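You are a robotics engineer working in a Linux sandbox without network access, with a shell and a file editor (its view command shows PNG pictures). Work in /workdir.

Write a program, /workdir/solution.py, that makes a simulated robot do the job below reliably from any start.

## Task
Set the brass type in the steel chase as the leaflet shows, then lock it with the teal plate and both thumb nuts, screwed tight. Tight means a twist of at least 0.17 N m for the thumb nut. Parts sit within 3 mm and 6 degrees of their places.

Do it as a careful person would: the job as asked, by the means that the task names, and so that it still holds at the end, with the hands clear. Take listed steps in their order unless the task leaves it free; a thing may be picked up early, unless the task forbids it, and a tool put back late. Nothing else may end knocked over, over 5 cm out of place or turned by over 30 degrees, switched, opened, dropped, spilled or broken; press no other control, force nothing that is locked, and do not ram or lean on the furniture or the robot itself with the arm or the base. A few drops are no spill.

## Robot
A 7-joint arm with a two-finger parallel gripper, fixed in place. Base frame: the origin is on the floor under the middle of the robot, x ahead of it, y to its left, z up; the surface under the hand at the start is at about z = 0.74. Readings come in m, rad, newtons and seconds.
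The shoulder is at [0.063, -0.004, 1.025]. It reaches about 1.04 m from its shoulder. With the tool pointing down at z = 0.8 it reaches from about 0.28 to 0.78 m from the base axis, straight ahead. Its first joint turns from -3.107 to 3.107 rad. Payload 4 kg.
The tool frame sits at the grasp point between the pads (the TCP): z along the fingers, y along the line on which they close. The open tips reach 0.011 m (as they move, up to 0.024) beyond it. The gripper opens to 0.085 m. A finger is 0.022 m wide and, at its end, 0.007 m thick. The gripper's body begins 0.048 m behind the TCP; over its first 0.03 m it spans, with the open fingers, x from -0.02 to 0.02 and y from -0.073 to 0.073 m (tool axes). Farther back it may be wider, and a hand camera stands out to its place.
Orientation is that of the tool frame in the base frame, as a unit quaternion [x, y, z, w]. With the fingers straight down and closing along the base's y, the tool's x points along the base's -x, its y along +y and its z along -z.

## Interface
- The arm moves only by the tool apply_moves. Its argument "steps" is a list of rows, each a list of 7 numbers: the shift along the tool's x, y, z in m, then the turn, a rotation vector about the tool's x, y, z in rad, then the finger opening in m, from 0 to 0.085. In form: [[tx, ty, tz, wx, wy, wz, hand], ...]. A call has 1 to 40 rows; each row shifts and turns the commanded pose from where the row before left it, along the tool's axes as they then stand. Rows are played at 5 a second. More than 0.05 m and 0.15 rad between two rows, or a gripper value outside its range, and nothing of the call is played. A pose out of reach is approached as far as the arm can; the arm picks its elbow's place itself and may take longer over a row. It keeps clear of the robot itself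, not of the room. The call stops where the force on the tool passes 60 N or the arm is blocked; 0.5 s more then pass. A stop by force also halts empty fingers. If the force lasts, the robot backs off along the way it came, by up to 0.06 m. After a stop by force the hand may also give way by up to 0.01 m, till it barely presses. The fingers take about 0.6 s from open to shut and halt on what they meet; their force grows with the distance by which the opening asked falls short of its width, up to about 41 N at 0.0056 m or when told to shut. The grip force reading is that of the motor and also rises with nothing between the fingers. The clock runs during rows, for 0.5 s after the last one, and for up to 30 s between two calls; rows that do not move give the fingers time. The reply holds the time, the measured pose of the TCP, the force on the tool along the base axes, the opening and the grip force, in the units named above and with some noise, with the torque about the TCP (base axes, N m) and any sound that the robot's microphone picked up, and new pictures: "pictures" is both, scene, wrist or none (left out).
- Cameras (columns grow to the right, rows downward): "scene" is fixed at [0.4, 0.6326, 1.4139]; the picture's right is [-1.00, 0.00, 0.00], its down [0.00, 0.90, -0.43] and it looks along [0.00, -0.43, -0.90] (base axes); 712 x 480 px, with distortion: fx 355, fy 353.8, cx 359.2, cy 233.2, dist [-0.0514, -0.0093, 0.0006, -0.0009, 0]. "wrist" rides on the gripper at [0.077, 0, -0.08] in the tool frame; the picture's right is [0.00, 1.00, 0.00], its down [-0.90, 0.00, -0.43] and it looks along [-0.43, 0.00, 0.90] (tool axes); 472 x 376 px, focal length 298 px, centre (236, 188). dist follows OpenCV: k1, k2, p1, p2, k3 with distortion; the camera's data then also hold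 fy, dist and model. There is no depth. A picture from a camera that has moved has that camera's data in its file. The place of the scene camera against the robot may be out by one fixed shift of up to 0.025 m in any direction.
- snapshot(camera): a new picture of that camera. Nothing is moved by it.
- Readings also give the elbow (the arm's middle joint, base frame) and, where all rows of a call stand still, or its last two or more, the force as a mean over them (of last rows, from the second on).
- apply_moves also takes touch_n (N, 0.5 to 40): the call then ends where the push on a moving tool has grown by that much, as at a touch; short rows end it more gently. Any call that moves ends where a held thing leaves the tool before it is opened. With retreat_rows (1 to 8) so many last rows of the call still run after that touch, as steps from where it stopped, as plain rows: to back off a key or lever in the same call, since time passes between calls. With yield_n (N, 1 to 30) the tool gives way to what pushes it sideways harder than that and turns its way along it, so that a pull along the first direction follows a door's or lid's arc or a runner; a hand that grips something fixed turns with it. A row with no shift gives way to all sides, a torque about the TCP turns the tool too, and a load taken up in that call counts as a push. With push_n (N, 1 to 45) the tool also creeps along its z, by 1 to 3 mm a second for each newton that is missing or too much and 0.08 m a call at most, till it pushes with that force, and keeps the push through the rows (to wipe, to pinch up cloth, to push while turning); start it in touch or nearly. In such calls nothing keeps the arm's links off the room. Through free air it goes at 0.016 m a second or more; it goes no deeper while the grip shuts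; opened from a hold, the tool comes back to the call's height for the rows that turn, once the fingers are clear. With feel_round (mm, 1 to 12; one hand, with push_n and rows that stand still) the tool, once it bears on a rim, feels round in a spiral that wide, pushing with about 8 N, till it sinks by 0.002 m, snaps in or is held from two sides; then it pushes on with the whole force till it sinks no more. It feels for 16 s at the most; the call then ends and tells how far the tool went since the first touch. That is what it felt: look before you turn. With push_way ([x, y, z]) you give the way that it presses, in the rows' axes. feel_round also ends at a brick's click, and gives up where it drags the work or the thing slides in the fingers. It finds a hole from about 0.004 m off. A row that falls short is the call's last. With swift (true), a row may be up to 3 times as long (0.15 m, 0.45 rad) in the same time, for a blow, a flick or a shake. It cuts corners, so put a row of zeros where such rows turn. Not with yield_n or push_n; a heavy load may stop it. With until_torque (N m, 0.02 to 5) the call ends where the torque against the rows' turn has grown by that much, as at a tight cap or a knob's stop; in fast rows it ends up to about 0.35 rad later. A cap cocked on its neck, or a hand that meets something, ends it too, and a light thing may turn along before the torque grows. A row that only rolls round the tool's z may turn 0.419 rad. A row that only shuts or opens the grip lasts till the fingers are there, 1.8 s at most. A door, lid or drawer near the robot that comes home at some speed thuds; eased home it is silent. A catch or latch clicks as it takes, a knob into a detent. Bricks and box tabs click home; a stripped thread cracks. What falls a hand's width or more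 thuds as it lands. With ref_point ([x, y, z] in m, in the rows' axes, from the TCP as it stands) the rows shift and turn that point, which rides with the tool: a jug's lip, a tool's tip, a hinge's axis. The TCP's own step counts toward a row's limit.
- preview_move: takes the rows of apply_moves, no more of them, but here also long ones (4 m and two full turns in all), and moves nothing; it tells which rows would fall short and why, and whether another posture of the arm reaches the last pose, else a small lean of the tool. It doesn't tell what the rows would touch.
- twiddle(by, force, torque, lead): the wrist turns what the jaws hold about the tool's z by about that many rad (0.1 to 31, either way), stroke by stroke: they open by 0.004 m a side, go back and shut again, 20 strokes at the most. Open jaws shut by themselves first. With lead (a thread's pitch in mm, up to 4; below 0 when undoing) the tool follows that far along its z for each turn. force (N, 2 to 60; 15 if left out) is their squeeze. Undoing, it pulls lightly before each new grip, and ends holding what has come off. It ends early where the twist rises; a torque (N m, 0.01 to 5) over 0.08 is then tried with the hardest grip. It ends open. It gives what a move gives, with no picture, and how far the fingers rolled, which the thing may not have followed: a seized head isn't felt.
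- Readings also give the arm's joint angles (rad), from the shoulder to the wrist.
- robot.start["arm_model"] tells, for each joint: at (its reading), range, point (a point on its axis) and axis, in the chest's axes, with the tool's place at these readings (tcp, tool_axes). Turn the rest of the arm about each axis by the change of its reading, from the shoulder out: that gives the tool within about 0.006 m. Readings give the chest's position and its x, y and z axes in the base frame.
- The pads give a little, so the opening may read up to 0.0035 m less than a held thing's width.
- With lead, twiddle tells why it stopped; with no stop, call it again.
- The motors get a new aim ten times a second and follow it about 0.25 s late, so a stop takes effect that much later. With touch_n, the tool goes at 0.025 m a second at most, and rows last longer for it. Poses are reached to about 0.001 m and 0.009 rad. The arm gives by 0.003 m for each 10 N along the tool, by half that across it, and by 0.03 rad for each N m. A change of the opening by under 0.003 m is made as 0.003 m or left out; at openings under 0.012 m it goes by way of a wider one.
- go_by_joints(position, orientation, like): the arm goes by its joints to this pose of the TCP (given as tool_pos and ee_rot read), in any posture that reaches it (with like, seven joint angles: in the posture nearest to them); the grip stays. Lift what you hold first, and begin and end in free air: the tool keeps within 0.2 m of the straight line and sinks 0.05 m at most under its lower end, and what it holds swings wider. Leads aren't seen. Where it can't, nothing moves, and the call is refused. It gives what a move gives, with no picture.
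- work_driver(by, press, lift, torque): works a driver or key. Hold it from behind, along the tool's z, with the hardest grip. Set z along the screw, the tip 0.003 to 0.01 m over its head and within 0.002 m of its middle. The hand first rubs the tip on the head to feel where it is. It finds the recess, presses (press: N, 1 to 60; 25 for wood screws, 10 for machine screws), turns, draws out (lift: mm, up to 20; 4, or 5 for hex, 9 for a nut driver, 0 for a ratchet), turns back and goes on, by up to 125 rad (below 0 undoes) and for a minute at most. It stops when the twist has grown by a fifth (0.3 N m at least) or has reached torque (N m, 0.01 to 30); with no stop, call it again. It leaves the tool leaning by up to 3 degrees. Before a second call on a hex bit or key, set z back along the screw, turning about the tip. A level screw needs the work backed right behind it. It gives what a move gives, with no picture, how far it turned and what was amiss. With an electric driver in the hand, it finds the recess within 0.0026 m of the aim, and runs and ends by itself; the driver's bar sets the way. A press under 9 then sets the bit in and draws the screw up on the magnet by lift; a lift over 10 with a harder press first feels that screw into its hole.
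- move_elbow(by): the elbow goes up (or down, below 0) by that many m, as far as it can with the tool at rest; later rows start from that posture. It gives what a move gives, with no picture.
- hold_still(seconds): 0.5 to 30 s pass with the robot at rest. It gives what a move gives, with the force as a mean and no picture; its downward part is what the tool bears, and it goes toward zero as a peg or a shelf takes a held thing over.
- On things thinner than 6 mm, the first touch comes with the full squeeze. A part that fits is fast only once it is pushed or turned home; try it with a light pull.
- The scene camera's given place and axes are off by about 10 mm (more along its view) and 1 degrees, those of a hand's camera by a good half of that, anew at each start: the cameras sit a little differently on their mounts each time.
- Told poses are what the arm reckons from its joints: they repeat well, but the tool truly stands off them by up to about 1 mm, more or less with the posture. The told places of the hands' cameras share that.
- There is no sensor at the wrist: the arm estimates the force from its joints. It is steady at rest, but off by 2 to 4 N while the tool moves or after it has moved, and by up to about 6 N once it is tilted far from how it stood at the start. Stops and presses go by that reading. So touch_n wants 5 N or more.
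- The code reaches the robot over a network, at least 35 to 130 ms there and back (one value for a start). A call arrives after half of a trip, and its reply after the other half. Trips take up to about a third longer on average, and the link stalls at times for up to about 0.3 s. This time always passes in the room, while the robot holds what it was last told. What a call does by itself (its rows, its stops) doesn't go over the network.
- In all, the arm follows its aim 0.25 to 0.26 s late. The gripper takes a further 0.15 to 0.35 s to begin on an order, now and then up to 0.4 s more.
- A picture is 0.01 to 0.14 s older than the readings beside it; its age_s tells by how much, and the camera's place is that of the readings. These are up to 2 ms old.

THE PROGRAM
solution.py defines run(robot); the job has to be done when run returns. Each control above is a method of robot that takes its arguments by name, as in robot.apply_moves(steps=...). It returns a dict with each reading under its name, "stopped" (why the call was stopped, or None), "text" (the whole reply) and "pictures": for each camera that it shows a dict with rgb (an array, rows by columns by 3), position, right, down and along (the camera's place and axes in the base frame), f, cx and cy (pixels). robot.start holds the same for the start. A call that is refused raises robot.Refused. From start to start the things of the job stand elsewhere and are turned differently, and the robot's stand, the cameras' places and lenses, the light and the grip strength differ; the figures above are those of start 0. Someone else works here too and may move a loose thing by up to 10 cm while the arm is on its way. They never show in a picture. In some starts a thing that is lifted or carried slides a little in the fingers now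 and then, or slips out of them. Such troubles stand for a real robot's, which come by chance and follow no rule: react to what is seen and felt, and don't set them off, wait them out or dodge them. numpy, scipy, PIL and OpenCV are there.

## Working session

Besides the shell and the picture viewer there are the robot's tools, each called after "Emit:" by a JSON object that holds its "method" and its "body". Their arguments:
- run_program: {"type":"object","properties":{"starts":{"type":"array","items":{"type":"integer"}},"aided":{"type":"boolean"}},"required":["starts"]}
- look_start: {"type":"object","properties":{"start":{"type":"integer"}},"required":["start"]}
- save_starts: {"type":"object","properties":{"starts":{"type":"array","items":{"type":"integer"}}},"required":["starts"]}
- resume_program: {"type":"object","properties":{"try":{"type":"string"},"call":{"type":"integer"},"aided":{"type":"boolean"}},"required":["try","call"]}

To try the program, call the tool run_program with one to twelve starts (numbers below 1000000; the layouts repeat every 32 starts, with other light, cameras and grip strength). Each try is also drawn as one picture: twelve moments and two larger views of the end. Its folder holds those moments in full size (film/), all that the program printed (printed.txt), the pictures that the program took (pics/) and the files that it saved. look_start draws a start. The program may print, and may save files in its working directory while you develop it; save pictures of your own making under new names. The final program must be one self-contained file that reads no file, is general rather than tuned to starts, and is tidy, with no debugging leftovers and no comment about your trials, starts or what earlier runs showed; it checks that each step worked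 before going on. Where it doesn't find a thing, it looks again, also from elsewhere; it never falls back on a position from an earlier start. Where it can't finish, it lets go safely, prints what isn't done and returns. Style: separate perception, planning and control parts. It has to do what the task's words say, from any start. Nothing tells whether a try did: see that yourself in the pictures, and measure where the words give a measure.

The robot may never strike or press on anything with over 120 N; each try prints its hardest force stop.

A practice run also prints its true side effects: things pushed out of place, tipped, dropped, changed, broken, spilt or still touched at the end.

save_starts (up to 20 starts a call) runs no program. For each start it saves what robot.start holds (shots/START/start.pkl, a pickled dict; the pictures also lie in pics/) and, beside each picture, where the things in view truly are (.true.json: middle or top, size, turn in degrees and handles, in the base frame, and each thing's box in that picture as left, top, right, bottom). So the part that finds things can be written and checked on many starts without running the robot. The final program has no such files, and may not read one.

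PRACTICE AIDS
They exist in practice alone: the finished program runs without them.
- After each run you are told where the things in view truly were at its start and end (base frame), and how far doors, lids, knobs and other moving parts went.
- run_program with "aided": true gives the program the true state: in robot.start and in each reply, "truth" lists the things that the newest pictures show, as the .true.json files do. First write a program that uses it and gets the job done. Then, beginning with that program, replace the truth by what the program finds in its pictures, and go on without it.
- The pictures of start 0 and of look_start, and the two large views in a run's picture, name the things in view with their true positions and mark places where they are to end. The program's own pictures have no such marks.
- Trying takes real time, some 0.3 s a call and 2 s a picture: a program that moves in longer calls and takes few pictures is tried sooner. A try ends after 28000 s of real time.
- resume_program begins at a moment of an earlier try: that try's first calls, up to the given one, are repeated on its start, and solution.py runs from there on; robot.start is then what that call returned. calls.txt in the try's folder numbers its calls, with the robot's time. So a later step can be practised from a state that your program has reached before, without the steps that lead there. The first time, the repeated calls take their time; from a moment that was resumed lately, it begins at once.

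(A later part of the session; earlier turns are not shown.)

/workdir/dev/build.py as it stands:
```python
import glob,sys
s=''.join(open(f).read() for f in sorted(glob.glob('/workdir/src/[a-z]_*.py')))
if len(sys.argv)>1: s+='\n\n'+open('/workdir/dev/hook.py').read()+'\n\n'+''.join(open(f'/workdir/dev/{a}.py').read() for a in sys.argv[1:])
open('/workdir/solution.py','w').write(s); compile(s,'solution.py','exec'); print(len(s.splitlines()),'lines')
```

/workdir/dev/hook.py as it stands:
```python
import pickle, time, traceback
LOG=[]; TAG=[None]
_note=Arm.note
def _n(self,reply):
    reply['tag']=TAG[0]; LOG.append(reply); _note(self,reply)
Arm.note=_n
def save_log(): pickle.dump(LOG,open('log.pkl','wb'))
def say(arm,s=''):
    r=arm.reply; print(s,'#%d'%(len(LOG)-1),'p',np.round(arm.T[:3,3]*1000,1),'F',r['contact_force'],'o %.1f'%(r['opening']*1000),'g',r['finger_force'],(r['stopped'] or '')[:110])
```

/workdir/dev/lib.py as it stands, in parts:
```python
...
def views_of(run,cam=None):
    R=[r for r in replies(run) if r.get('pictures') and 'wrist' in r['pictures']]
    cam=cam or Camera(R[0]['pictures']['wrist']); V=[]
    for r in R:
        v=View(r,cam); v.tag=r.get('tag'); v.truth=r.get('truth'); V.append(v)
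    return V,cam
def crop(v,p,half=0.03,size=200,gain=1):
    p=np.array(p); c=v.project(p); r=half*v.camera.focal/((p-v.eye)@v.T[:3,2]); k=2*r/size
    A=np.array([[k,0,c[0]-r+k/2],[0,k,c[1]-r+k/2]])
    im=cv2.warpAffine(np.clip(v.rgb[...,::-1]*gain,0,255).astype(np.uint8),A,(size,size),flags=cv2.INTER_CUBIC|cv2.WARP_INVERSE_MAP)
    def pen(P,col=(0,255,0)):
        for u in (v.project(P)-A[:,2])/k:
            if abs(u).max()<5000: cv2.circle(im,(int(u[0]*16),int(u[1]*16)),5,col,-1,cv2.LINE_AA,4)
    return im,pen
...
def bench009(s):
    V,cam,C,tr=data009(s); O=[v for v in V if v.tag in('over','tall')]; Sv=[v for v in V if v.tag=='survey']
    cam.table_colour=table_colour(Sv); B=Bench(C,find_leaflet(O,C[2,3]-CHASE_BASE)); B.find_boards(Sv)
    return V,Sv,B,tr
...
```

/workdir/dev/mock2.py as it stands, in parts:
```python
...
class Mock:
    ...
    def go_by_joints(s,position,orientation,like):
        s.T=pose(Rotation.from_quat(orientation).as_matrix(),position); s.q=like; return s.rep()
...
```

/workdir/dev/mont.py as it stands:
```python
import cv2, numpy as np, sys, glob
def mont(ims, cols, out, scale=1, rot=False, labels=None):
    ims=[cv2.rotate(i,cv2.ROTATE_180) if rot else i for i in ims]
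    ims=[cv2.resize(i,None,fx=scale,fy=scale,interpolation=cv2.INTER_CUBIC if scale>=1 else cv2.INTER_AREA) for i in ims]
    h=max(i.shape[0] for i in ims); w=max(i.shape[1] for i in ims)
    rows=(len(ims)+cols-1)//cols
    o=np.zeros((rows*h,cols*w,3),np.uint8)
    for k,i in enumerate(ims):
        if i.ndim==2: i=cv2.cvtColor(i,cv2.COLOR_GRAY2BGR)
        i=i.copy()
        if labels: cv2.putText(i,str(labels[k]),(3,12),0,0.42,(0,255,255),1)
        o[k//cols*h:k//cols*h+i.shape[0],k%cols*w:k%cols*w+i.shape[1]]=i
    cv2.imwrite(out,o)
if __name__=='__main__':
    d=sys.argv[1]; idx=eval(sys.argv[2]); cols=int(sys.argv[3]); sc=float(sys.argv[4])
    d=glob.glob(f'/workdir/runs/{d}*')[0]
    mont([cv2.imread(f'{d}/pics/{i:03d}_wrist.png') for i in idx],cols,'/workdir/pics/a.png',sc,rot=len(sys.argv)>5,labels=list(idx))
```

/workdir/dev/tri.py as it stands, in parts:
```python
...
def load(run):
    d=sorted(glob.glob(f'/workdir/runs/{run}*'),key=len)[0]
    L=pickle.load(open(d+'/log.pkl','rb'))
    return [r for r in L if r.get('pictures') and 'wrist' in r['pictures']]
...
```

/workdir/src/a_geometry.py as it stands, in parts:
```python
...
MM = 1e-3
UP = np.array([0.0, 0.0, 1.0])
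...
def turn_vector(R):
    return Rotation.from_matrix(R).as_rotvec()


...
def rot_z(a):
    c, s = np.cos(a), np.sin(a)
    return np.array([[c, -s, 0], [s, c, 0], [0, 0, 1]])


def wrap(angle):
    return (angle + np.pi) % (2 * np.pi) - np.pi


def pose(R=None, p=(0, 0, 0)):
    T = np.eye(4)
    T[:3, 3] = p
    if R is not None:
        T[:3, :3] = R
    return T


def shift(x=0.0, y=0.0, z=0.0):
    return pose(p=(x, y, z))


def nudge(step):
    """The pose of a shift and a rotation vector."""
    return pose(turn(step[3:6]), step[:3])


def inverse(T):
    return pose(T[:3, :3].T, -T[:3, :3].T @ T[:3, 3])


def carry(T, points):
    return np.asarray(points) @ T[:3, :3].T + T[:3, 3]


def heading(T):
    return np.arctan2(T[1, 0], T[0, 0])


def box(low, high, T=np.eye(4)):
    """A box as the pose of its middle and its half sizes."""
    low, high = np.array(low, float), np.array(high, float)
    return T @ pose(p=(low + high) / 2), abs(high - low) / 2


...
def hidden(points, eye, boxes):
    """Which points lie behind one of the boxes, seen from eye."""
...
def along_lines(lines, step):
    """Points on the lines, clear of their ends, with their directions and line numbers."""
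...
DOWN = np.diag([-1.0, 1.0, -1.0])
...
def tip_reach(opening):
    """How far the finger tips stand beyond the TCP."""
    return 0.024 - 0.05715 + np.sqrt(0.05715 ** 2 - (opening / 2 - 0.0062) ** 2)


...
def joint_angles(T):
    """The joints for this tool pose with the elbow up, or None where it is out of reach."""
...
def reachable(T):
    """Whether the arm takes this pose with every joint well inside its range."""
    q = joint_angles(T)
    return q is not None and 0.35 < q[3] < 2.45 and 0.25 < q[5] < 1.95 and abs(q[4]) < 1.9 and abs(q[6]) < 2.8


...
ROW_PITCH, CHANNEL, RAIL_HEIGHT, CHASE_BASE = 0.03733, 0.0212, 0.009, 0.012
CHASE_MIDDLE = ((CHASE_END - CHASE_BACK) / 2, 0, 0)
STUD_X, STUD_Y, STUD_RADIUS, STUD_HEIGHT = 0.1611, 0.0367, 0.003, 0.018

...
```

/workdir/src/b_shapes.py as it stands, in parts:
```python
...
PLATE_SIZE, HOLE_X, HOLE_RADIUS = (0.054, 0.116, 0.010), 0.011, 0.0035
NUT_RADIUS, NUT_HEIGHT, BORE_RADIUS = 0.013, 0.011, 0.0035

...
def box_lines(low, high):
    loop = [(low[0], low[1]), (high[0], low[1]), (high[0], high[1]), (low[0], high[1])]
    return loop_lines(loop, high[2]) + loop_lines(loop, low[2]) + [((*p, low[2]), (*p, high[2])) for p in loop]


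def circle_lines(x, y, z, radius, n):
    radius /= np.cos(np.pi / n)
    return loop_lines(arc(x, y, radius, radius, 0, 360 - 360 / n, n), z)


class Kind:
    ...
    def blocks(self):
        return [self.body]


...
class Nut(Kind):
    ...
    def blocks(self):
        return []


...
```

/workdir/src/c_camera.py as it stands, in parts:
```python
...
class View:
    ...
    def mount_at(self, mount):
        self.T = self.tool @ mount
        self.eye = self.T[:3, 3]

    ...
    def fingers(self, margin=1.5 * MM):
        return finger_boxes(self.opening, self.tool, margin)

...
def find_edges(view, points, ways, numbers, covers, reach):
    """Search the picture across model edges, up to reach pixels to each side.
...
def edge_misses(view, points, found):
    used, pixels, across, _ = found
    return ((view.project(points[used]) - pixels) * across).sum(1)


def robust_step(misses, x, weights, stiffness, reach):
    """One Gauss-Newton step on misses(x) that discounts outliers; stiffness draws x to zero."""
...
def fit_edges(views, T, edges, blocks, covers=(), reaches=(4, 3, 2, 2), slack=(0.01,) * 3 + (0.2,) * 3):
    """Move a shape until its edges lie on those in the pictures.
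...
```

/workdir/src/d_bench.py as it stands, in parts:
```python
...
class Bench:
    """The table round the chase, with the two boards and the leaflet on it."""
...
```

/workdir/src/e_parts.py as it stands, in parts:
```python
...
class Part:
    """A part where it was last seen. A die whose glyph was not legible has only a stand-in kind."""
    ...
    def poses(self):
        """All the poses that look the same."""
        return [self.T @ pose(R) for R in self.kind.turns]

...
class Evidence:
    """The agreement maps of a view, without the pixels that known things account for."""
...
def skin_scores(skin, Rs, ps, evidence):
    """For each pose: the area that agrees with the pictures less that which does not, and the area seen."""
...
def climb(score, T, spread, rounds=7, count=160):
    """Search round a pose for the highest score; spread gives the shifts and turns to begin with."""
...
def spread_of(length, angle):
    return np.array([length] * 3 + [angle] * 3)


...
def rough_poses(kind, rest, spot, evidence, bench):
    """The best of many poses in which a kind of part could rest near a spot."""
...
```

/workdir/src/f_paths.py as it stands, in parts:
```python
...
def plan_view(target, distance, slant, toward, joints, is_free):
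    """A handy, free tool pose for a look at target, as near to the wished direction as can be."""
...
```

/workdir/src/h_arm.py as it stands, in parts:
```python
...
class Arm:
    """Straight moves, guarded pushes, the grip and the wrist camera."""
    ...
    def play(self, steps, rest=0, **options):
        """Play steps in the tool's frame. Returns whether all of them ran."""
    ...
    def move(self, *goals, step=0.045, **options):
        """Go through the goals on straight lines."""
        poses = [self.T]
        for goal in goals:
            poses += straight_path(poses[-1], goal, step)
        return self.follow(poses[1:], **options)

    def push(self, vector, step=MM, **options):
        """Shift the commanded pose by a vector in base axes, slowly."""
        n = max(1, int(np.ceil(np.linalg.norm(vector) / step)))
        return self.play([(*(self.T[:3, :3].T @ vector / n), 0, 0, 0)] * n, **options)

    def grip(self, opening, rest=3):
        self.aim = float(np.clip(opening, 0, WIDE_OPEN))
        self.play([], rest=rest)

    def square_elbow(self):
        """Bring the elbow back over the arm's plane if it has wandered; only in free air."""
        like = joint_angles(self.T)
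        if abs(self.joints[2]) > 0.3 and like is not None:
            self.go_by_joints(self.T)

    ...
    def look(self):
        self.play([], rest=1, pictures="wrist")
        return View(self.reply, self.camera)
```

```bash
cd /workdir/dev; cat >> hook.py <<'E'
def dev_setup(robot,s):
    arm=Arm(robot); M,f,C,tr=pickle.load(open('/workdir/dev/cal009.pkl','rb'))[s]; arm.camera.mount,arm.camera.focal=M,f
    parts=[Part(KINDS[n],T,0,k) for n,T,k in pickle.load(open(f'/workdir/dev/parts{s}.pkl','rb'))]
    return arm,C,parts
def at(p,yaw): return pose(rot_z(yaw)@DOWN,p)
E
cat > x_touch.py <<'E'
def run(robot):
    arm,C,parts=dev_setup(robot,0)
    arm.go_by_joints(at([.5,-.2,.92],np.pi))
    for k,p in enumerate(([.559,-.326,.75],[.712,-.303,.75],[.755,-.205,.75])):
        TAG[0]=('close',k)
        for a in range(4):
            T=plan_view(p,(.15,.15,.19)[k],.55,a*np.pi/2+.3,arm.joints,lambda T:T[2,3]>.8); arm.move(T); arm.look()
        arm.square_elbow()
    TAG[0]=None
    for p,z in ((carry(C,[.15,0,0]),C[2,3]),(carry(C,[.06,.0187,0]),C[2,3]+.009),([.47,.08,0],.74),([.6,-.25,0],.746)):
        for o in (.02,):
            arm.aim=o; T=at([p[0],p[1],z+tip_reach(o)+.06],-np.pi/2); arm.move(T); arm.square_elbow()
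            T=at([p[0],p[1],z+tip_reach(o)+.004],-np.pi/2); arm.move(T,rest=2); print('err',np.round((inverse(T)@arm.T)[:3,3]*1000,2),end=' ')
            arm.move(T,rest=2); print(np.round((inverse(T)@arm.T)[:3,3]*1000,2),(turn_vector((inverse(T)@arm.T)[:3,:3])*1000).round(1))
            out=[]
            for i in range(8):
                arm.push(-UP*MM,rest=3); out.append((round((arm.T[2,3]-z-tip_reach(arm.opening))*1000,2),arm.force[2]))
            print(np.round(out,2).tolist()); arm.push(UP*.05,.025)
    print(arm.reply['text'])
    save_log()
E
python3 build.py x_touch; python3 mock2.py 009_start0 2>&1 | grep -E "BAD|Error|line"
```

```text
1210 lines
```

Emit:
{"method": "run_program", "body": {"starts": [0]}}

```text
start 0: the program ran to its end; ended at 124 s after 74 calls; force stops 0; side effects: none; picture: runs/010_start0/film.png
truly, at the start (base frame, m): spacer block middle [0.61, -0.138, 0.756], turned 127.0 degrees; letter k die middle [0.731, 0.323, 0.752], turned -156.0 degrees; letter n die middle [0.676, 0.302, 0.758], turned -81.0 degrees; letter a die middle [0.544, 0.407, 0.758], turned -93.0 degrees; letter h die middle [0.566, 0.257, 0.758], turned -95.0 degrees; letter t die middle [0.565, 0.187, 0.748], turned -78.0 degrees; spacer block middle [0.566, -0.064, 0.75], turned -147.0 degrees; spacer block middle [0.526, -0.038, 0.75], turned 3.0 degrees; heart die middle [0.66, 0.351, 0.758], turned -96.0 degrees; letter u die middle [0.486, 0.368, 0.75], turned 92.0 degrees; letter o die middle [0.567, 0.466, 0.752], turned -22.0 degrees; letter y die middle [0.602, 0.295, 0.758], turned -83.0 degrees; leaf die middle [0.61, 0.468, 0.752], turned 34.0 degrees; spacer block middle [0.619, -0.078, 0.756], turned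 -52.0 degrees; border die middle [0.535, -0.169, 0.758], turned -94.0 degrees; star die middle [0.626, 0.198, 0.755], turned -50.0 degrees
truly, at the end (base frame, m): spacer block middle [0.61, -0.138, 0.756], turned 127.0 degrees; letter k die middle [0.731, 0.323, 0.752], turned -156.0 degrees; letter n die middle [0.676, 0.302, 0.758], turned -81.0 degrees; letter a die middle [0.544, 0.407, 0.758], turned -93.0 degrees; letter h die middle [0.566, 0.257, 0.758], turned -95.0 degrees; letter t die middle [0.565, 0.187, 0.748], turned -78.0 degrees; spacer block middle [0.566, -0.064, 0.75], turned -147.0 degrees; spacer block middle [0.526, -0.038, 0.75], turned 3.0 degrees; heart die middle [0.66, 0.351, 0.758], turned -96.0 degrees; letter u die middle [0.486, 0.368, 0.75], turned 92.0 degrees; letter o die middle [0.567, 0.466, 0.752], turned -22.0 degrees; letter y die middle [0.602, 0.295, 0.758], turned -83.0 degrees; leaf die middle [0.61, 0.468, 0.752], turned 34.0 degrees; spacer block middle [0.619, -0.078, 0.756], turned -52.0 degrees; border die middle [0.535, -0.169, 0.758], turned -94.0 degrees; star die middle [0.626, 0.198, 0.755], turned -50.0 degrees
err [-0.13  0.34  0.48] [-0.13  0.24  0.48] [2.8 0.  0. ]
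[[2.81, 0.6], [1.91, 0.8], [0.71, 2.6], [0.31, 2.3], [0.31, 4.2], [0.31, 6.0], [0.31, 7.7], [0.31, 9.4]]
err [ 0.57 -0.05 -0.52] [0.47 0.95 0.48] [-4.2 -1.4  0. ]
[[2.51, 0.0], [1.61, -0.1], [0.71, 0.3], [-0.29, -0.2], [-1.09, 0.0], [-2.19, 1.4], [-2.99, -0.4], [-4.19, 1.8]]
err [-0.9   0.5  -0.03] [ 0.3   0.5  -0.43] [ 4.2 -1.4  0. ]
[[3.01, -0.3], [2.21, -0.4], [0.91, 1.7], [0.11, 1.2], [0.11, 3.8], [0.01, 6.1], [0.01, 8.4], [0.01, 10.6]]
err [-0.6  -0.7  -0.63] [0.8  0.3  0.17] [ 0.  -2.8 -1.4]
[[2.51, 1.5], [1.61, 0.9], [0.61, 1.6], [0.11, 3.4], [0.01, 5.1], [0.01, 6.8], [0.01, 8.4], [0.01, 10.0]]
time_s: 124.4
tool_pos: [0.6003, -0.2496, 0.8164]
ee_rot: [0.707, 0.708, 0.0, 0.001]
contact_force: [-0.2, -0.5, -1.3]
wrist_torque: [0.11, -0.04, -0.1]
opening: 0.0196
finger_force: 0.2
joint angles: [-0.473, 0.892, -0.077, 1.23, 0.072, 1.021, 1.958]
elbow: [0.3491, -0.154, 1.29]
joints allow a turn about the tool's z of: [5.76, -1.571]
chest position: [0.0, -0.0001, 1.0248]
chest axes: [[1.0, 0.0, 0.0], [0.0, 1.0, 0.0], [0.0, 0.0, 1.0]]
```

```bash
cd /workdir/dev; cat > t7.py <<'E'
from lib import *
M,f,C,tr=pickle.load(open('cal009.pkl','rb'))[0]; V,cam=views_of('010_start0'); cam.mount,cam.focal=M,f
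for v in V: v.mount_at(M)
P=([.559,-.326,.75],[.712,-.303,.75],[.755,-.205,.75])
mont([crop(v,P[v.tag[1]],(.022,.022,.07)[v.tag[1]],280,1.4)[0] for v in V if v.tag],4,'/workdir/pics/a.png')
E
python3 t7.py
```

```text
(no output)
```

View /workdir/pics/a.png

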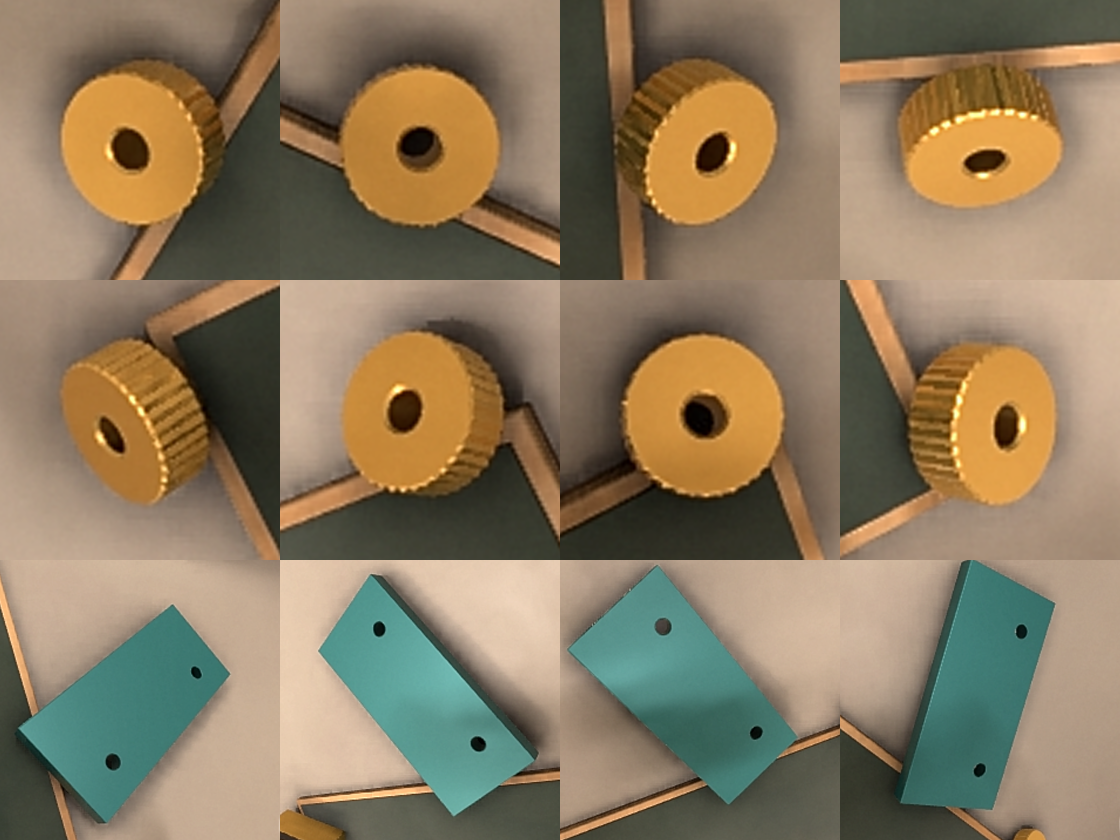

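```bash
cd /workdir/dev; cat > t8.py <<'E'
from lib import *
import lib
V9,Sv,B,tr=bench009(0); cam=V9[0].camera
V,_=views_of('010_start0',cam)
P=([.559,-.326,.75],[.712,-.303,.75],[.755,-.205,.75])
def pfit(lines_of,p0,T,views,blocks_of):
    cnt=np.bincount(along_lines(lines_of(p0),1*MM)[2])
    def pts(p):
        out=[]
        for (a,b),n in zip(np.array(lines_of(p),float),cnt):
            t=(np.arange(n)+.5)/n*.8+.1; out.append(a+t[:,None]*(b-a))
        return np.vstack(out)
    _,ways,num=along_lines(lines_of(p0),1*MM); x=np.zeros(6+len(p0))
    for reach in (6,5,4,3,2,2,2):
        now=T@nudge(x[:6]); p=p0+x[6:]
        found=[find_edges(v,carry(now,pts(p)),ways@now[:3,:3].T,num,[box(a,b,now) for a,b in blocks_of(p)]+v.fingers(),reach) for v in views]
        def misses(x):
            W=carry(T@nudge(x[:6]),pts(p0+x[6:])); return np.concatenate([edge_misses(v,W,f) for v,f in zip(views,found)])
        x=robust_step(misses,x,np.concatenate([f[3] for f in found]),np.ones(len(x))*100,reach)
    return T@nudge(x[:6]),p0+x[6:],np.median(abs(misses(x))),pts(p0+x[6:])
ims=[]
for k in range(3):
    W=[v for v in V if v.tag==('close',k)]; ev=[Evidence(v,B) for v in W]; kind=KINDS['plate' if k==2 else 'nut']
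    _,T=rough_poses(kind,np.eye(3),np.array(P[k]),ev,B)
    T,sc=climb(lambda Rs,ps: skin_scores(kind.fine_skin,Rs,ps,ev)[0],T,spread_of(.004,.2 if k<2 else .08),12); print(np.degrees(np.arccos(T[2,2])))
    if k==2:
        if carry(T,[.01,0,0])[1]>T[1,3]: T=T@pose(rot_z(np.pi))
        L=lambda p: box_lines(-p[:3]/2,p[:3]/2)+[l for s in (-1,1) for l in circle_lines(p[3],s*p[4],p[2]/2,p[5],14)]
        T,p,r,Q=pfit(L,np.array([.054,.116,.01,.011,.0367,.0035]),T,W,lambda p:[(-p[:3]/2,p[:3]/2)]); bl=[box(-p[:3]/2,p[:3]/2,T)]
    else:
        L=lambda p: circle_lines(0,0,p[1]/2,p[0],36)+circle_lines(0,0,p[1]/2,p[2],14)+circle_lines(0,0,-p[1]/2,p[3],36)
        blk=lambda p:[((-p[3]*a,-p[3]*b,-p[1]/2),(p[3]*a,p[3]*b,p[1]/2)) for a,b in ((.97,.2),(.2,.97),(.7,.7),(.87,.46),(.46,.87))]
        T,p,r,Q=pfit(L,np.array([.0125,.011,.0033,.013]),T,W,blk); bl=[box(a,b,T) for a,b in blk(p)]
    print(k,T[:3,3]*1000,np.degrees(np.arccos(T[2,2])),p*1000,r,carry(T,Q)[:,2].min())
    for v in W:
        im,pen=crop(v,P[k],(.022,.022,.07)[k],240,1.4); q=carry(T,Q); pen(q[~hidden(q,v.eye,bl)]); ims.append(im)
    pickle.dump(T,open(f'close{k}.pkl','wb'))
mont(ims,4,'/workdir/pics/a.png')
E
python3 t8.py
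```

```text
34.54957982176559
0 [ 558.924 -325.506  750.564] 23.708535077740258 [12.174  8.929  3.136 12.155] 0.23609163126873992 0.7415929413301741
34.40405109439786
1 [ 712.846 -303.211  751.233] 30.023660089213365 [12.357  8.323  3.093 13.053] 0.45335549383244655 0.7411063347390351
2.5700446566403183
2 [ 756.427 -203.376  748.068] 2.9540736575519206 [ 53.235 115.066   9.687  11.044  36.78    3.591] 0.1790476683727571 0.7400899133684944
```

View /workdir/pics/a.png

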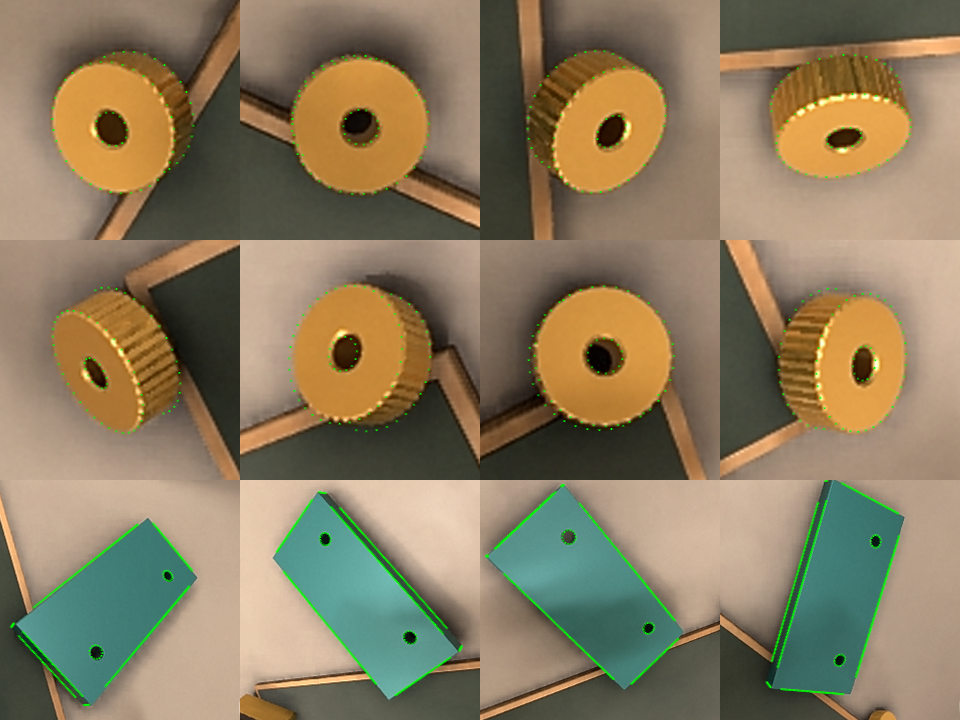

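```bash
cd /workdir/dev; sed -i 's/NUT_RADIUS, NUT_HEIGHT, BORE_RADIUS = 0.013, 0.011, 0.0035/NUT_RADIUS, NUT_HEIGHT, BORE_RADIUS = 0.0121, 0.010, 0.0031/; s/^PLATE_SIZE, HOLE_X, HOLE_RADIUS = .*/PLATE_SIZE, HOLE_X, HOLE_RADIUS = (0.0533, 0.1151, 0.0097), 0.011, 0.00355/; s/STUD_X, STUD_Y, STUD_RADIUS, STUD_HEIGHT = 0.1611, 0.0367,/STUD_X, STUD_Y, STUD_RADIUS, STUD_HEIGHT = 0.1611, 0.0368,/' ../src/*.py
cat >> hook.py <<'E'
def settle(arm,T,tol=.25*MM,n=6,quiet=False):
    out=[]
    for i in range(n):
        e=T[:3,3]-arm.T[:3,3]; out.append((e*1000).round(1).tolist())
        if np.hypot(*e[:2])<tol and i: break
        arm.move(T,rest=1)
    if not quiet: print('  settle',out)
E
cat > x_ins.py <<'E'
def run(robot):
    arm,C,parts=dev_setup(robot,0)
    C=pose(rot_z(heading(C)),C[:3,3])
    def near(x,y): return min(parts,key=lambda p:np.hypot(p.p[0]-x,p.p[1]-y))
    arm.go_by_joints(at([.55,.2,.9],-np.pi/2))
    xs=[0,0,0]
    for (x,y),row,off in (((.566,.257),0,0),((.602,.295),0,0),((.61,-.138),0,0),((.544,.407),1,.0009),((.535,-.169),2,-.0005)):
        p=near(x,y); k=p.kind; w,h=k.size[0],k.size[2]
        P=min(p.poses(),key=lambda T:-T[2,2]*9+abs(wrap(heading(T)+np.pi/2))); P=pose(rot_z(heading(P)),[*p.p[:2],.746+h/2])
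        G=pose(DOWN,[max(0,.0115-w/2),0,-h/2+.011+.0239])
        arm.aim=.032; arm.move(shift(z=.06)@P@G); arm.square_elbow(); arm.move(shift(z=.02)@P@G,rest=1); arm.move(P@G,step=.006,rest=1)
        arm.grip(.014,5); say(arm,k.name+' grip'); G=inverse(P)@arm.T; G[1,3]=0; G[:3,:3]=DOWN
        arm.move(shift(z=.08)@arm.T)
        S=C@shift(xs[row]+w/2+.002,(1-row)*ROW_PITCH+off,h/2)@G
        arm.move(shift(z=.07)@S,shift(z=.026)@S); arm.look(); arm.move(shift(z=.011)@S,step=.005,rest=1); settle(arm,shift(z=.011)@S)
        ok=arm.push(-UP*.0125,step=.0015,touch_n=6,rest=1); print('  down',ok,((inverse(C)@arm.T)[:3,3]-(inverse(C)@S)[:3,3]).round(4)*1000,arm.force,arm.reply['stopped'])
        ok=arm.push(-C[:3,0]*.0035,step=.001,rest=2); print('  home',ok,((inverse(C)@arm.T)[:3,3]-(inverse(C)@S)[:3,3]).round(4)*1000,arm.force)
        arm.look()
        arm.push(C[:3,0]*.001+UP*.001,rest=1)
        arm.grip(.025,4); say(arm,'  open'); arm.push(UP*.03,.006); arm.push(UP*.05,.025); arm.aim=.085; arm.play([],rest=3); arm.look(); xs[row]+=w
    save_log()
E
python3 build.py x_ins; python3 mock2.py 009_start0 2>&1 | grep -E "BAD|Error|line"
```

```text
1218 lines
```

Emit:
{"method": "run_program", "body": {"starts": [0], "aided": true}}

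```text
start 0: the program ran to its end; ended at 162 s after 114 calls; force stops 0; side effects: none; picture: runs/011_start0/film.png
truly, at the start (base frame, m): spacer block middle [0.61, -0.138, 0.756], turned 127.0 degrees; letter k die middle [0.731, 0.323, 0.752], turned -156.0 degrees; letter n die middle [0.676, 0.302, 0.758], turned -81.0 degrees; letter a die middle [0.544, 0.407, 0.758], turned -93.0 degrees; letter h die middle [0.566, 0.257, 0.758], turned -95.0 degrees; letter t die middle [0.565, 0.187, 0.748], turned -78.0 degrees; spacer block middle [0.566, -0.064, 0.75], turned -147.0 degrees; spacer block middle [0.526, -0.038, 0.75], turned 3.0 degrees; heart die middle [0.66, 0.351, 0.758], turned -96.0 degrees; letter u die middle [0.486, 0.368, 0.75], turned 92.0 degrees; letter o die middle [0.567, 0.466, 0.752], turned -22.0 degrees; letter y die middle [0.602, 0.295, 0.758], turned -83.0 degrees; leaf die middle [0.61, 0.468, 0.752], turned 34.0 degrees; spacer block middle [0.619, -0.078, 0.756], turned -52.0 degrees; border die middle [0.535, -0.169, 0.758], turned -94.0 degrees; star die middle [0.626, 0.198, 0.755], turned -50.0 degrees
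truly, at the end (base frame, m): spacer block middle [0.65, 0.106, 0.762], turned 90.0 degrees; letter k die middle [0.731, 0.323, 0.752], turned -156.0 degrees; letter n die middle [0.676, 0.302, 0.758], turned -81.0 degrees; letter a die middle [0.612, 0.142, 0.764], turned -90.0 degrees; letter h die middle [0.649, 0.143, 0.764], turned -90.0 degrees; letter t die middle [0.565, 0.187, 0.748], turned -78.0 degrees; spacer block middle [0.566, -0.064, 0.75], turned -147.0 degrees; spacer block middle [0.526, -0.038, 0.75], turned 3.0 degrees; heart die middle [0.66, 0.351, 0.758], turned -96.0 degrees; letter u die middle [0.486, 0.368, 0.75], turned 92.0 degrees; letter o die middle [0.567, 0.466, 0.752], turned -22.0 degrees; letter y die middle [0.65, 0.123, 0.764], turned -90.0 degrees; leaf die middle [0.61, 0.468, 0.752], turned 34.0 degrees; spacer block middle [0.619, -0.078, 0.756], turned -52.0 degrees; border die middle [0.574, 0.127, 0.764], turned -90.0 degrees; star die middle [0.625, 0.198, 0.755], turned -51.0 degrees
H grip #5 p [566.2 255.5 781.3] F [-0.7, -0.6, 0.2] o 19.9 g 40.5 
  settle [[0.3, 0.5, 0.4], [-0.2, -0.3, -0.4], [-0.3, -0.3, -0.5], [0.1, 0.7, 0.4], [-0.3, -0.9, -0.8], [-0.0, 0.3, 0.6]]
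  down True [0.1 0.  0.1] [-2.1 -0.7  1.7] None
  home True [-2.2 -0.2 -0. ] [-1.6 -2.7  4.3]
  open #20 p [648.9 141.7 787.3] F [-1.5, -0.5, 1.6] o 25.2 g 0.1 
Y grip #28 p [602.5 293.2 780.7] F [-1.4, -1.4, 0.3] o 19.9 g 40.8 
  settle [[0.4, -0.5, 0.1], [-0.6, 0.6, 0.2], [0.3, 0.3, 0.2], [-0.1, -0.3, -0.3], [-0.0, -0.2, 0.0]]
  down True [-0.4  0.2  0.1] [-0.2 -0.5  3.7] None
  home True [-2.   0.8 -0. ] [-2.4 -2.3  5. ]
  open #41 p [649.5 121.6 786.2] F [-2.4, -1.7, 0.3] o 24.8 g 0.1 
spacer grip #49 p [ 612.2 -141.5  781.5] F [-1.4, 1.1, 1.1] o 19.9 g 40.1 
  settle [[-0.5, -0.0, 0.3], [0.9, 0.3, -1.0], [-0.6, 0.3, 0.3], [-0.7, 0.3, 0.2], [0.7, -0.7, 0.0], [-0.4, 0.1, 0.2]]
  down False [-0.1  0.2 -0.2] [-0.3 -2.5  2.3] stopped in row 10: the force on the tool changed by as much as was asked; the commanded pose now lies on the row's line, as far along as the tool got
  home True [-2.2  0.2  0.2] [-0.3 -6.4  0.8]
  open #64 p [649.5 102.7 788.6] F [-0.4, -3.3, 0.4] o 24.8 g 0.0 
A grip #72 p [543.9 405.3 779.9] F [-1.2, 0.2, 1.4] o 19.9 g 40.9 
  settle [[0.4, -0.0, 0.6], [-0.7, -0.1, -0.4], [0.4, -0.2, -0.6], [0.3, -0.4, 0.6], [0.2, 0.6, 0.5], [-0.9, -0.0, -0.2]]
  down False [-0.3 -0.5  7.2] [-2.2 -2.9  1.5] stopped in row 6: the force on the tool changed by as much as was asked; the commanded pose now lies on the row's line, as far along as the tool got
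  home True [-2.8 -0.4  7.5] [-1.2 -4.   0.4]
  open #87 p [612.5 142.2 794.4] F [-1.3, -1.3, 0.4] o 24.8 g 0.1 
border grip #95 p [ 535.  -168.7  780.9] F [-2.1, -1.5, -0.7] o 19.9 g 41.1 
  settle [[0.4, -0.2, 0.2], [0.3, -0.3, -0.3], [-0.9, 0.6, 0.6], [0.4, -0.3, -0.2], [0.3, -0.4, -0.7], [-0.7, 0.8, 0.3]]
  down False [-0.2 -0.3  0.1] [-1.2  0.2 -0.7] stopped in row 10: the force on the tool changed by as much as was asked; the commanded pose now lies on the row's line, as far along as the tool got
  home True [-2.3 -0.3  0.1] [-2.6 -4.3  1.1]
  open #110 p [574.1 128.  788. ] F [-2.0, -1.5, -0.7] o 25.2 g 0.2
```

```bash
cd /workdir/dev; cat > t9.py <<'E'
from lib import *
V,cam=views_of('011_start0'); V=V[1:]
mont([V[i].rgb[...,::-1].astype(np.uint8) for i in (3,4,6,9,12,14)],3,'/workdir/pics/a.png')
E
python3 t9.py
```

```text
(no output)
```

View /workdir/pics/a.png

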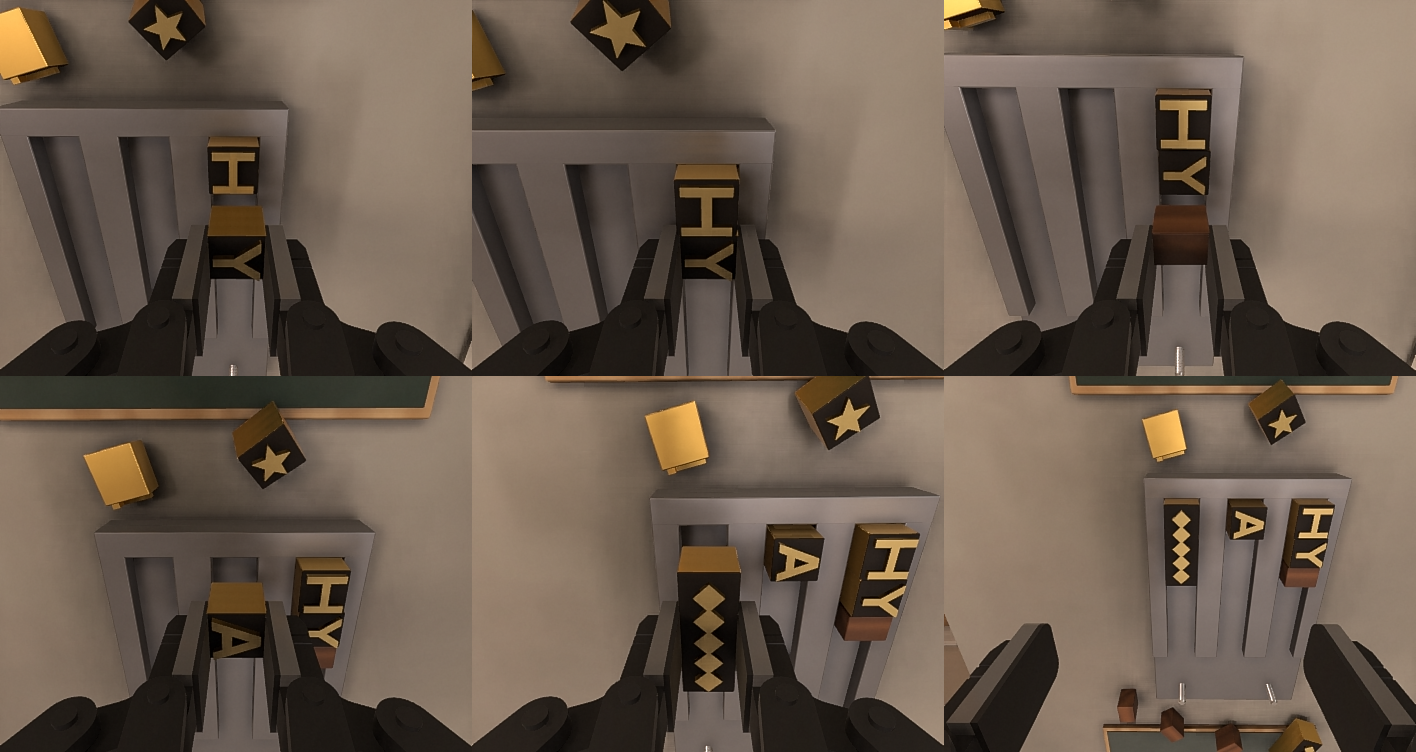

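```bash
cd /workdir/dev; cat >> hook.py <<'E'
def dev_bench(arm,s,C):
    M,f,C,tr=pickle.load(open('/workdir/dev/cal009.pkl','rb'))[s]
    arm.camera.table_colour=np.array([149.,128,111]); return Bench(C,[])
def extra(arm): return {k:v for k,v in arm.reply.items() if k not in ('text','pictures','truth','tag','elbow','joint angles','chest position','chest axes','ee_rot','time_s','stopped','tool_pos')}
E
cat > x_plate.py <<'E'
def run(robot):
    arm,C,parts=dev_setup(robot,0); C=pose(rot_z(heading(C)),C[:3,3]); B=dev_bench(arm,0,C)
    P=pickle.load(open('/workdir/dev/close2.pkl','rb')); k=KINDS['plate']
    tip=tip_reach(.0533)
    Gs=[pose(rot_z(a)@DOWN,[0,0,k.half[2]-.0045+tip]) for a in (np.pi/2,-np.pi/2)]
    print([(joint_angles(P@G),joint_angles(C@shift(.15,0,.02)@G)) for G in Gs])
    G=min(Gs,key=lambda G:abs(joint_angles(C@shift(.15,0,.02)@G)[6]))
    arm.aim=.07; arm.move(shift(z=.1)@arm.T,shift(x=-.02,z=.06)@P@G); arm.move(shift(z=.015)@P@G,rest=1); arm.move(P@G,step=.005,rest=1); say(arm,'at')
    arm.grip(.047,5); say(arm,'grip'); G=inverse(P)@arm.T; G[0,3]=0
    arm.move(shift(x=-.02,z=.06)@arm.T,step=.01,rest=3); say(arm,'lifted'); arm.square_elbow()
    S=C@shift(STUD_X-HOLE_X,0,k.half[2])
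    arm.move(shift(z=.08)@S@G); arm.square_elbow(); arm.move(shift(z=.035)@S@G,rest=2); v=arm.look()
    T,share=fit_edges([v],v.tool@inverse(G),k.edges,k.blocks(),reaches=(8,6,4,3,2),slack=(.0005,.003,.001,.03,.003,.003))
    print('in hand',share,(inverse(v.tool@inverse(G))@T)[:3,3]*1000,turn_vector((inverse(v.tool@inverse(G))@T)[:3,:3]).round(3)); G=inverse(T)@v.tool
    def h(): return (inverse(S)@arm.T@inverse(G))[:3,3].round(4)*1000
    arm.move(shift(x=.003,z=.021)@S@G,step=.005,rest=1); arm.push(-UP*.006,rest=3); print('off',h(),arm.force); arm.push(UP*.005,rest=1)
    arm.move(shift(z=.020)@S@G,step=.005,rest=1); print('above',h()); arm.look(); arm.push(-UP*.005,rest=3); print('on',h(),arm.force); arm.look()
    arm.grip(.06,5); say(arm,'open'); print(extra(arm)); arm.push(UP*.06,.01); arm.aim=.085; arm.play([],rest=3); arm.look()
    # nut
    k=KINDS['nut']; N=pickle.load(open('/workdir/dev/close0.pkl','rb')); z=N[:3,2]; y=np.cross(UP,z); y/=np.linalg.norm(y); N=pose(np.c_[np.cross(y,z),y,z],N[:3,3])
    G=pose(DOWN,[0,0,.001+tip_reach(.024)])
    if not reachable(N@G): G=pose(rot_z(np.pi))@G
    arm.aim=.036; arm.move(shift(z=.08)@N@G); arm.square_elbow(); arm.move(N@shift(z=.02)@G,rest=1); arm.move(N@G,step=.005,rest=1); say(arm,'nut at'); arm.grip(.018,5); say(arm,'nut grip')
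    arm.move(shift(z=.06)@arm.T,step=.02); F=pose(rot_z(heading(N)),[.58,-.24,.751]); arm.move(shift(z=.04)@F@G,shift(z=.005)@F@G); arm.push(-UP*.006,rest=2); say(arm,'down'); arm.grip(.04); arm.push(UP*.06,.02); arm.aim=.085
    W=[]
    for a in range(3):
        arm.move(plan_view(F[:3,3],.15,.45,a*2.1,arm.joints,lambda T:T[2,3]>.8)); W.append(arm.look())
    F,share=fit_edges(W,F,k.edges,[],reaches=(8,6,4,3,2),slack=(.005,.005,.001,.001,.001,.001)); print(F[:3,3],share); F=shift(*F[:2,3],.751)
    G=pose(rot_z(np.pi)@DOWN,[0,0,-.003+tip_reach(.024)])
    arm.aim=.036; arm.move(shift(z=.06)@F@G); arm.square_elbow(); arm.move(shift(z=.015)@F@G,rest=1); arm.move(F@G,step=.005,rest=1); arm.grip(.018,5); say(arm,'regrip'); G=inverse(F)@arm.T; G[1,3]=0
    arm.move(shift(z=.08)@arm.T,step=.02); S=shift(*carry(C,[STUD_X,STUD_Y,.0097+.005]))
    arm.move(shift(z=.06)@S@G,shift(z=.018)@S@G,rest=1); arm.look(); arm.move(shift(z=.0105)@S@G,step=.004,rest=1); print('above',h())
    for i in range(6): arm.push(-UP*.001,rest=2); print(h(),arm.force)
    arm.look()
    save_log()
E
python3 build.py x_plate; python3 mock2.py 009_start0 2>&1 | grep -E "BAD|Error|line"
```

```text
1236 lines
BAD [ 0.747 -0.203  0.806] None
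BAD [ 0.757 -0.203  0.784] None
BAD [ 0.757 -0.203  0.784] None
BAD [ 0.757 -0.203  0.78 ] None
BAD [ 0.757 -0.203  0.776] None
BAD [ 0.757 -0.203  0.772] None
BAD [ 0.757 -0.203  0.769] None
BAD [ 0.757 -0.203  0.769] None
BAD [ 0.757 -0.203  0.769] None
BAD [ 0.757 -0.203  0.769] None
BAD [ 0.757 -0.203  0.769] None
BAD [ 0.757 -0.203  0.769] None
BAD [ 0.757 -0.203  0.769] None
BAD [ 0.755 -0.203  0.777] None
BAD [ 0.752 -0.203  0.786] None
BAD [ 0.749 -0.203  0.794] None
BAD [ 0.746 -0.203  0.803] None
```

Emit:
{"method": "resume_program", "body": {"try": "011_start0", "call": 114, "aided": true}}

```text
start 0: the program ran to its end; ended at 253 s after 52 calls; force stops 0; side effects: lock nut is still touched; picture: runs/012_start0/film.png
truly, at the start (base frame, m): spacer block middle [0.61, -0.138, 0.756], turned 127.0 degrees; letter k die middle [0.731, 0.323, 0.752], turned -156.0 degrees; letter n die middle [0.676, 0.302, 0.758], turned -81.0 degrees; letter a die middle [0.544, 0.407, 0.758], turned -93.0 degrees; letter h die middle [0.566, 0.257, 0.758], turned -95.0 degrees; letter t die middle [0.565, 0.187, 0.748], turned -78.0 degrees; spacer block middle [0.566, -0.064, 0.75], turned -147.0 degrees; spacer block middle [0.526, -0.038, 0.75], turned 3.0 degrees; heart die middle [0.66, 0.351, 0.758], turned -96.0 degrees; letter u die middle [0.486, 0.368, 0.75], turned 92.0 degrees; letter o die middle [0.567, 0.466, 0.752], turned -22.0 degrees; letter y die middle [0.602, 0.295, 0.758], turned -83.0 degrees; leaf die middle [0.61, 0.468, 0.752], turned 34.0 degrees; spacer block middle [0.619, -0.078, 0.756], turned -52.0 degrees; border die middle [0.535, -0.169, 0.758], turned -94.0 degrees; star die middle [0.626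, 0.198, 0.755], turned -50.0 degrees
truly, at the end (base frame, m): spacer block middle [0.65, 0.106, 0.762], turned 90.0 degrees; letter k die middle [0.731, 0.323, 0.752], turned -156.0 degrees; letter n die middle [0.676, 0.302, 0.758], turned -81.0 degrees; letter a die middle [0.612, 0.142, 0.764], turned -90.0 degrees; letter h die middle [0.649, 0.143, 0.764], turned -90.0 degrees; letter t die middle [0.565, 0.187, 0.748], turned -78.0 degrees; spacer block middle [0.566, -0.064, 0.75], turned -147.0 degrees; spacer block middle [0.526, -0.038, 0.75], turned 3.0 degrees; heart die middle [0.66, 0.351, 0.758], turned -96.0 degrees; letter u die middle [0.486, 0.368, 0.75], turned 92.0 degrees; letter o die middle [0.567, 0.466, 0.752], turned -22.0 degrees; letter y die middle [0.65, 0.123, 0.764], turned -90.0 degrees; leaf die middle [0.61, 0.468, 0.752], turned 34.0 degrees; spacer block middle [0.619, -0.078, 0.756], turned -52.0 degrees; border die middle [0.574, 0.127, 0.764], turned -90.0 degrees; star die middle [0.625, 0.198, 0.755], turned -51.0 degrees
[(None, array([ 0.0047545 ,  0.83832214,  0.        ,  1.4383824 , -0.        ,
        0.86488811,  3.13688324])), (None, array([ 0.0047545 ,  0.83832214,  0.        ,  1.4383824 , -0.        ,
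        0.86488811, -0.00470941]))]
at #3 p [ 750.7 -202.1  781.9] F [-2.2, -1.0, 0.9] o 70.3 g 0.2 
grip #4 p [ 750.8 -202.3  782.3] F [-1.7, -0.9, 0.5] o 47.3 g 0.0 
lifted #5 p [ 730.6 -202.5  841.7] F [-0.1, -0.3, -0.1] o 47.3 g 0.0 
in hand 0.5219123505976095 [-0.64797524  0.77654746  0.03670561] [-0.034 -0.    -0.001]
off [ 0.3  3.2 14.9] [-2.8 -1.4  0.7]
above [-0.8 -0.1 20.6]
on [-0.8 -0.1 14.6] [-1.4  1.   0.4]
open #17 p [603.9   2.7 805.3] F [-1.4, 1.1, 0.5] o 60.5 g 0.1 
{'contact_force': [-1.4, 1.1, 0.5], 'mean force': [-1.37, 1.03, 0.45], 'wrist_torque': [-0.13, -0.23, 0.12], 'opening': 0.0605, 'finger_force': 0.1, "joints allow a turn about the tool's z of": [3.84, -3.84]}
nut at #24 p [ 558.8 -335.3  773.8] F [-0.9, 0.0, 1.2] o 36.4 g 0.1 
nut grip #25 p [ 558.7 -335.5  774. ] F [-1.1, -0.3, 0.8] o 24.8 g 39.8 
down #28 p [ 579.5 -240.1  779.1] F [-4.5, 0.1, 7.6] o 24.8 g 39.8 
[ 0.57912116 -0.24054989  0.75270652] 0.74
regrip #41 p [ 579.2 -240.7  772.3] F [-1.3, -1.7, 2.6] o 24.8 g 39.6 
above [ 0.6 -0.2 10.4]
[ 0.6 -0.3  9.2] [ 0.  -0.6 -0.3]
[ 0.6 -0.2  8.3] [-1.  -1.4  1.9]
[ 0.9 -0.2  8.2] [-1.3 -1.8  4.3]
[ 0.8 -0.2  8.2] [-0.3 -1.8  5.7]
[ 0.7 -0.2  8.1] [-0.6 -1.7  5.8]
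[ 0.6 -0.2  8.1] [-0.8 -1.7  7.4]
```

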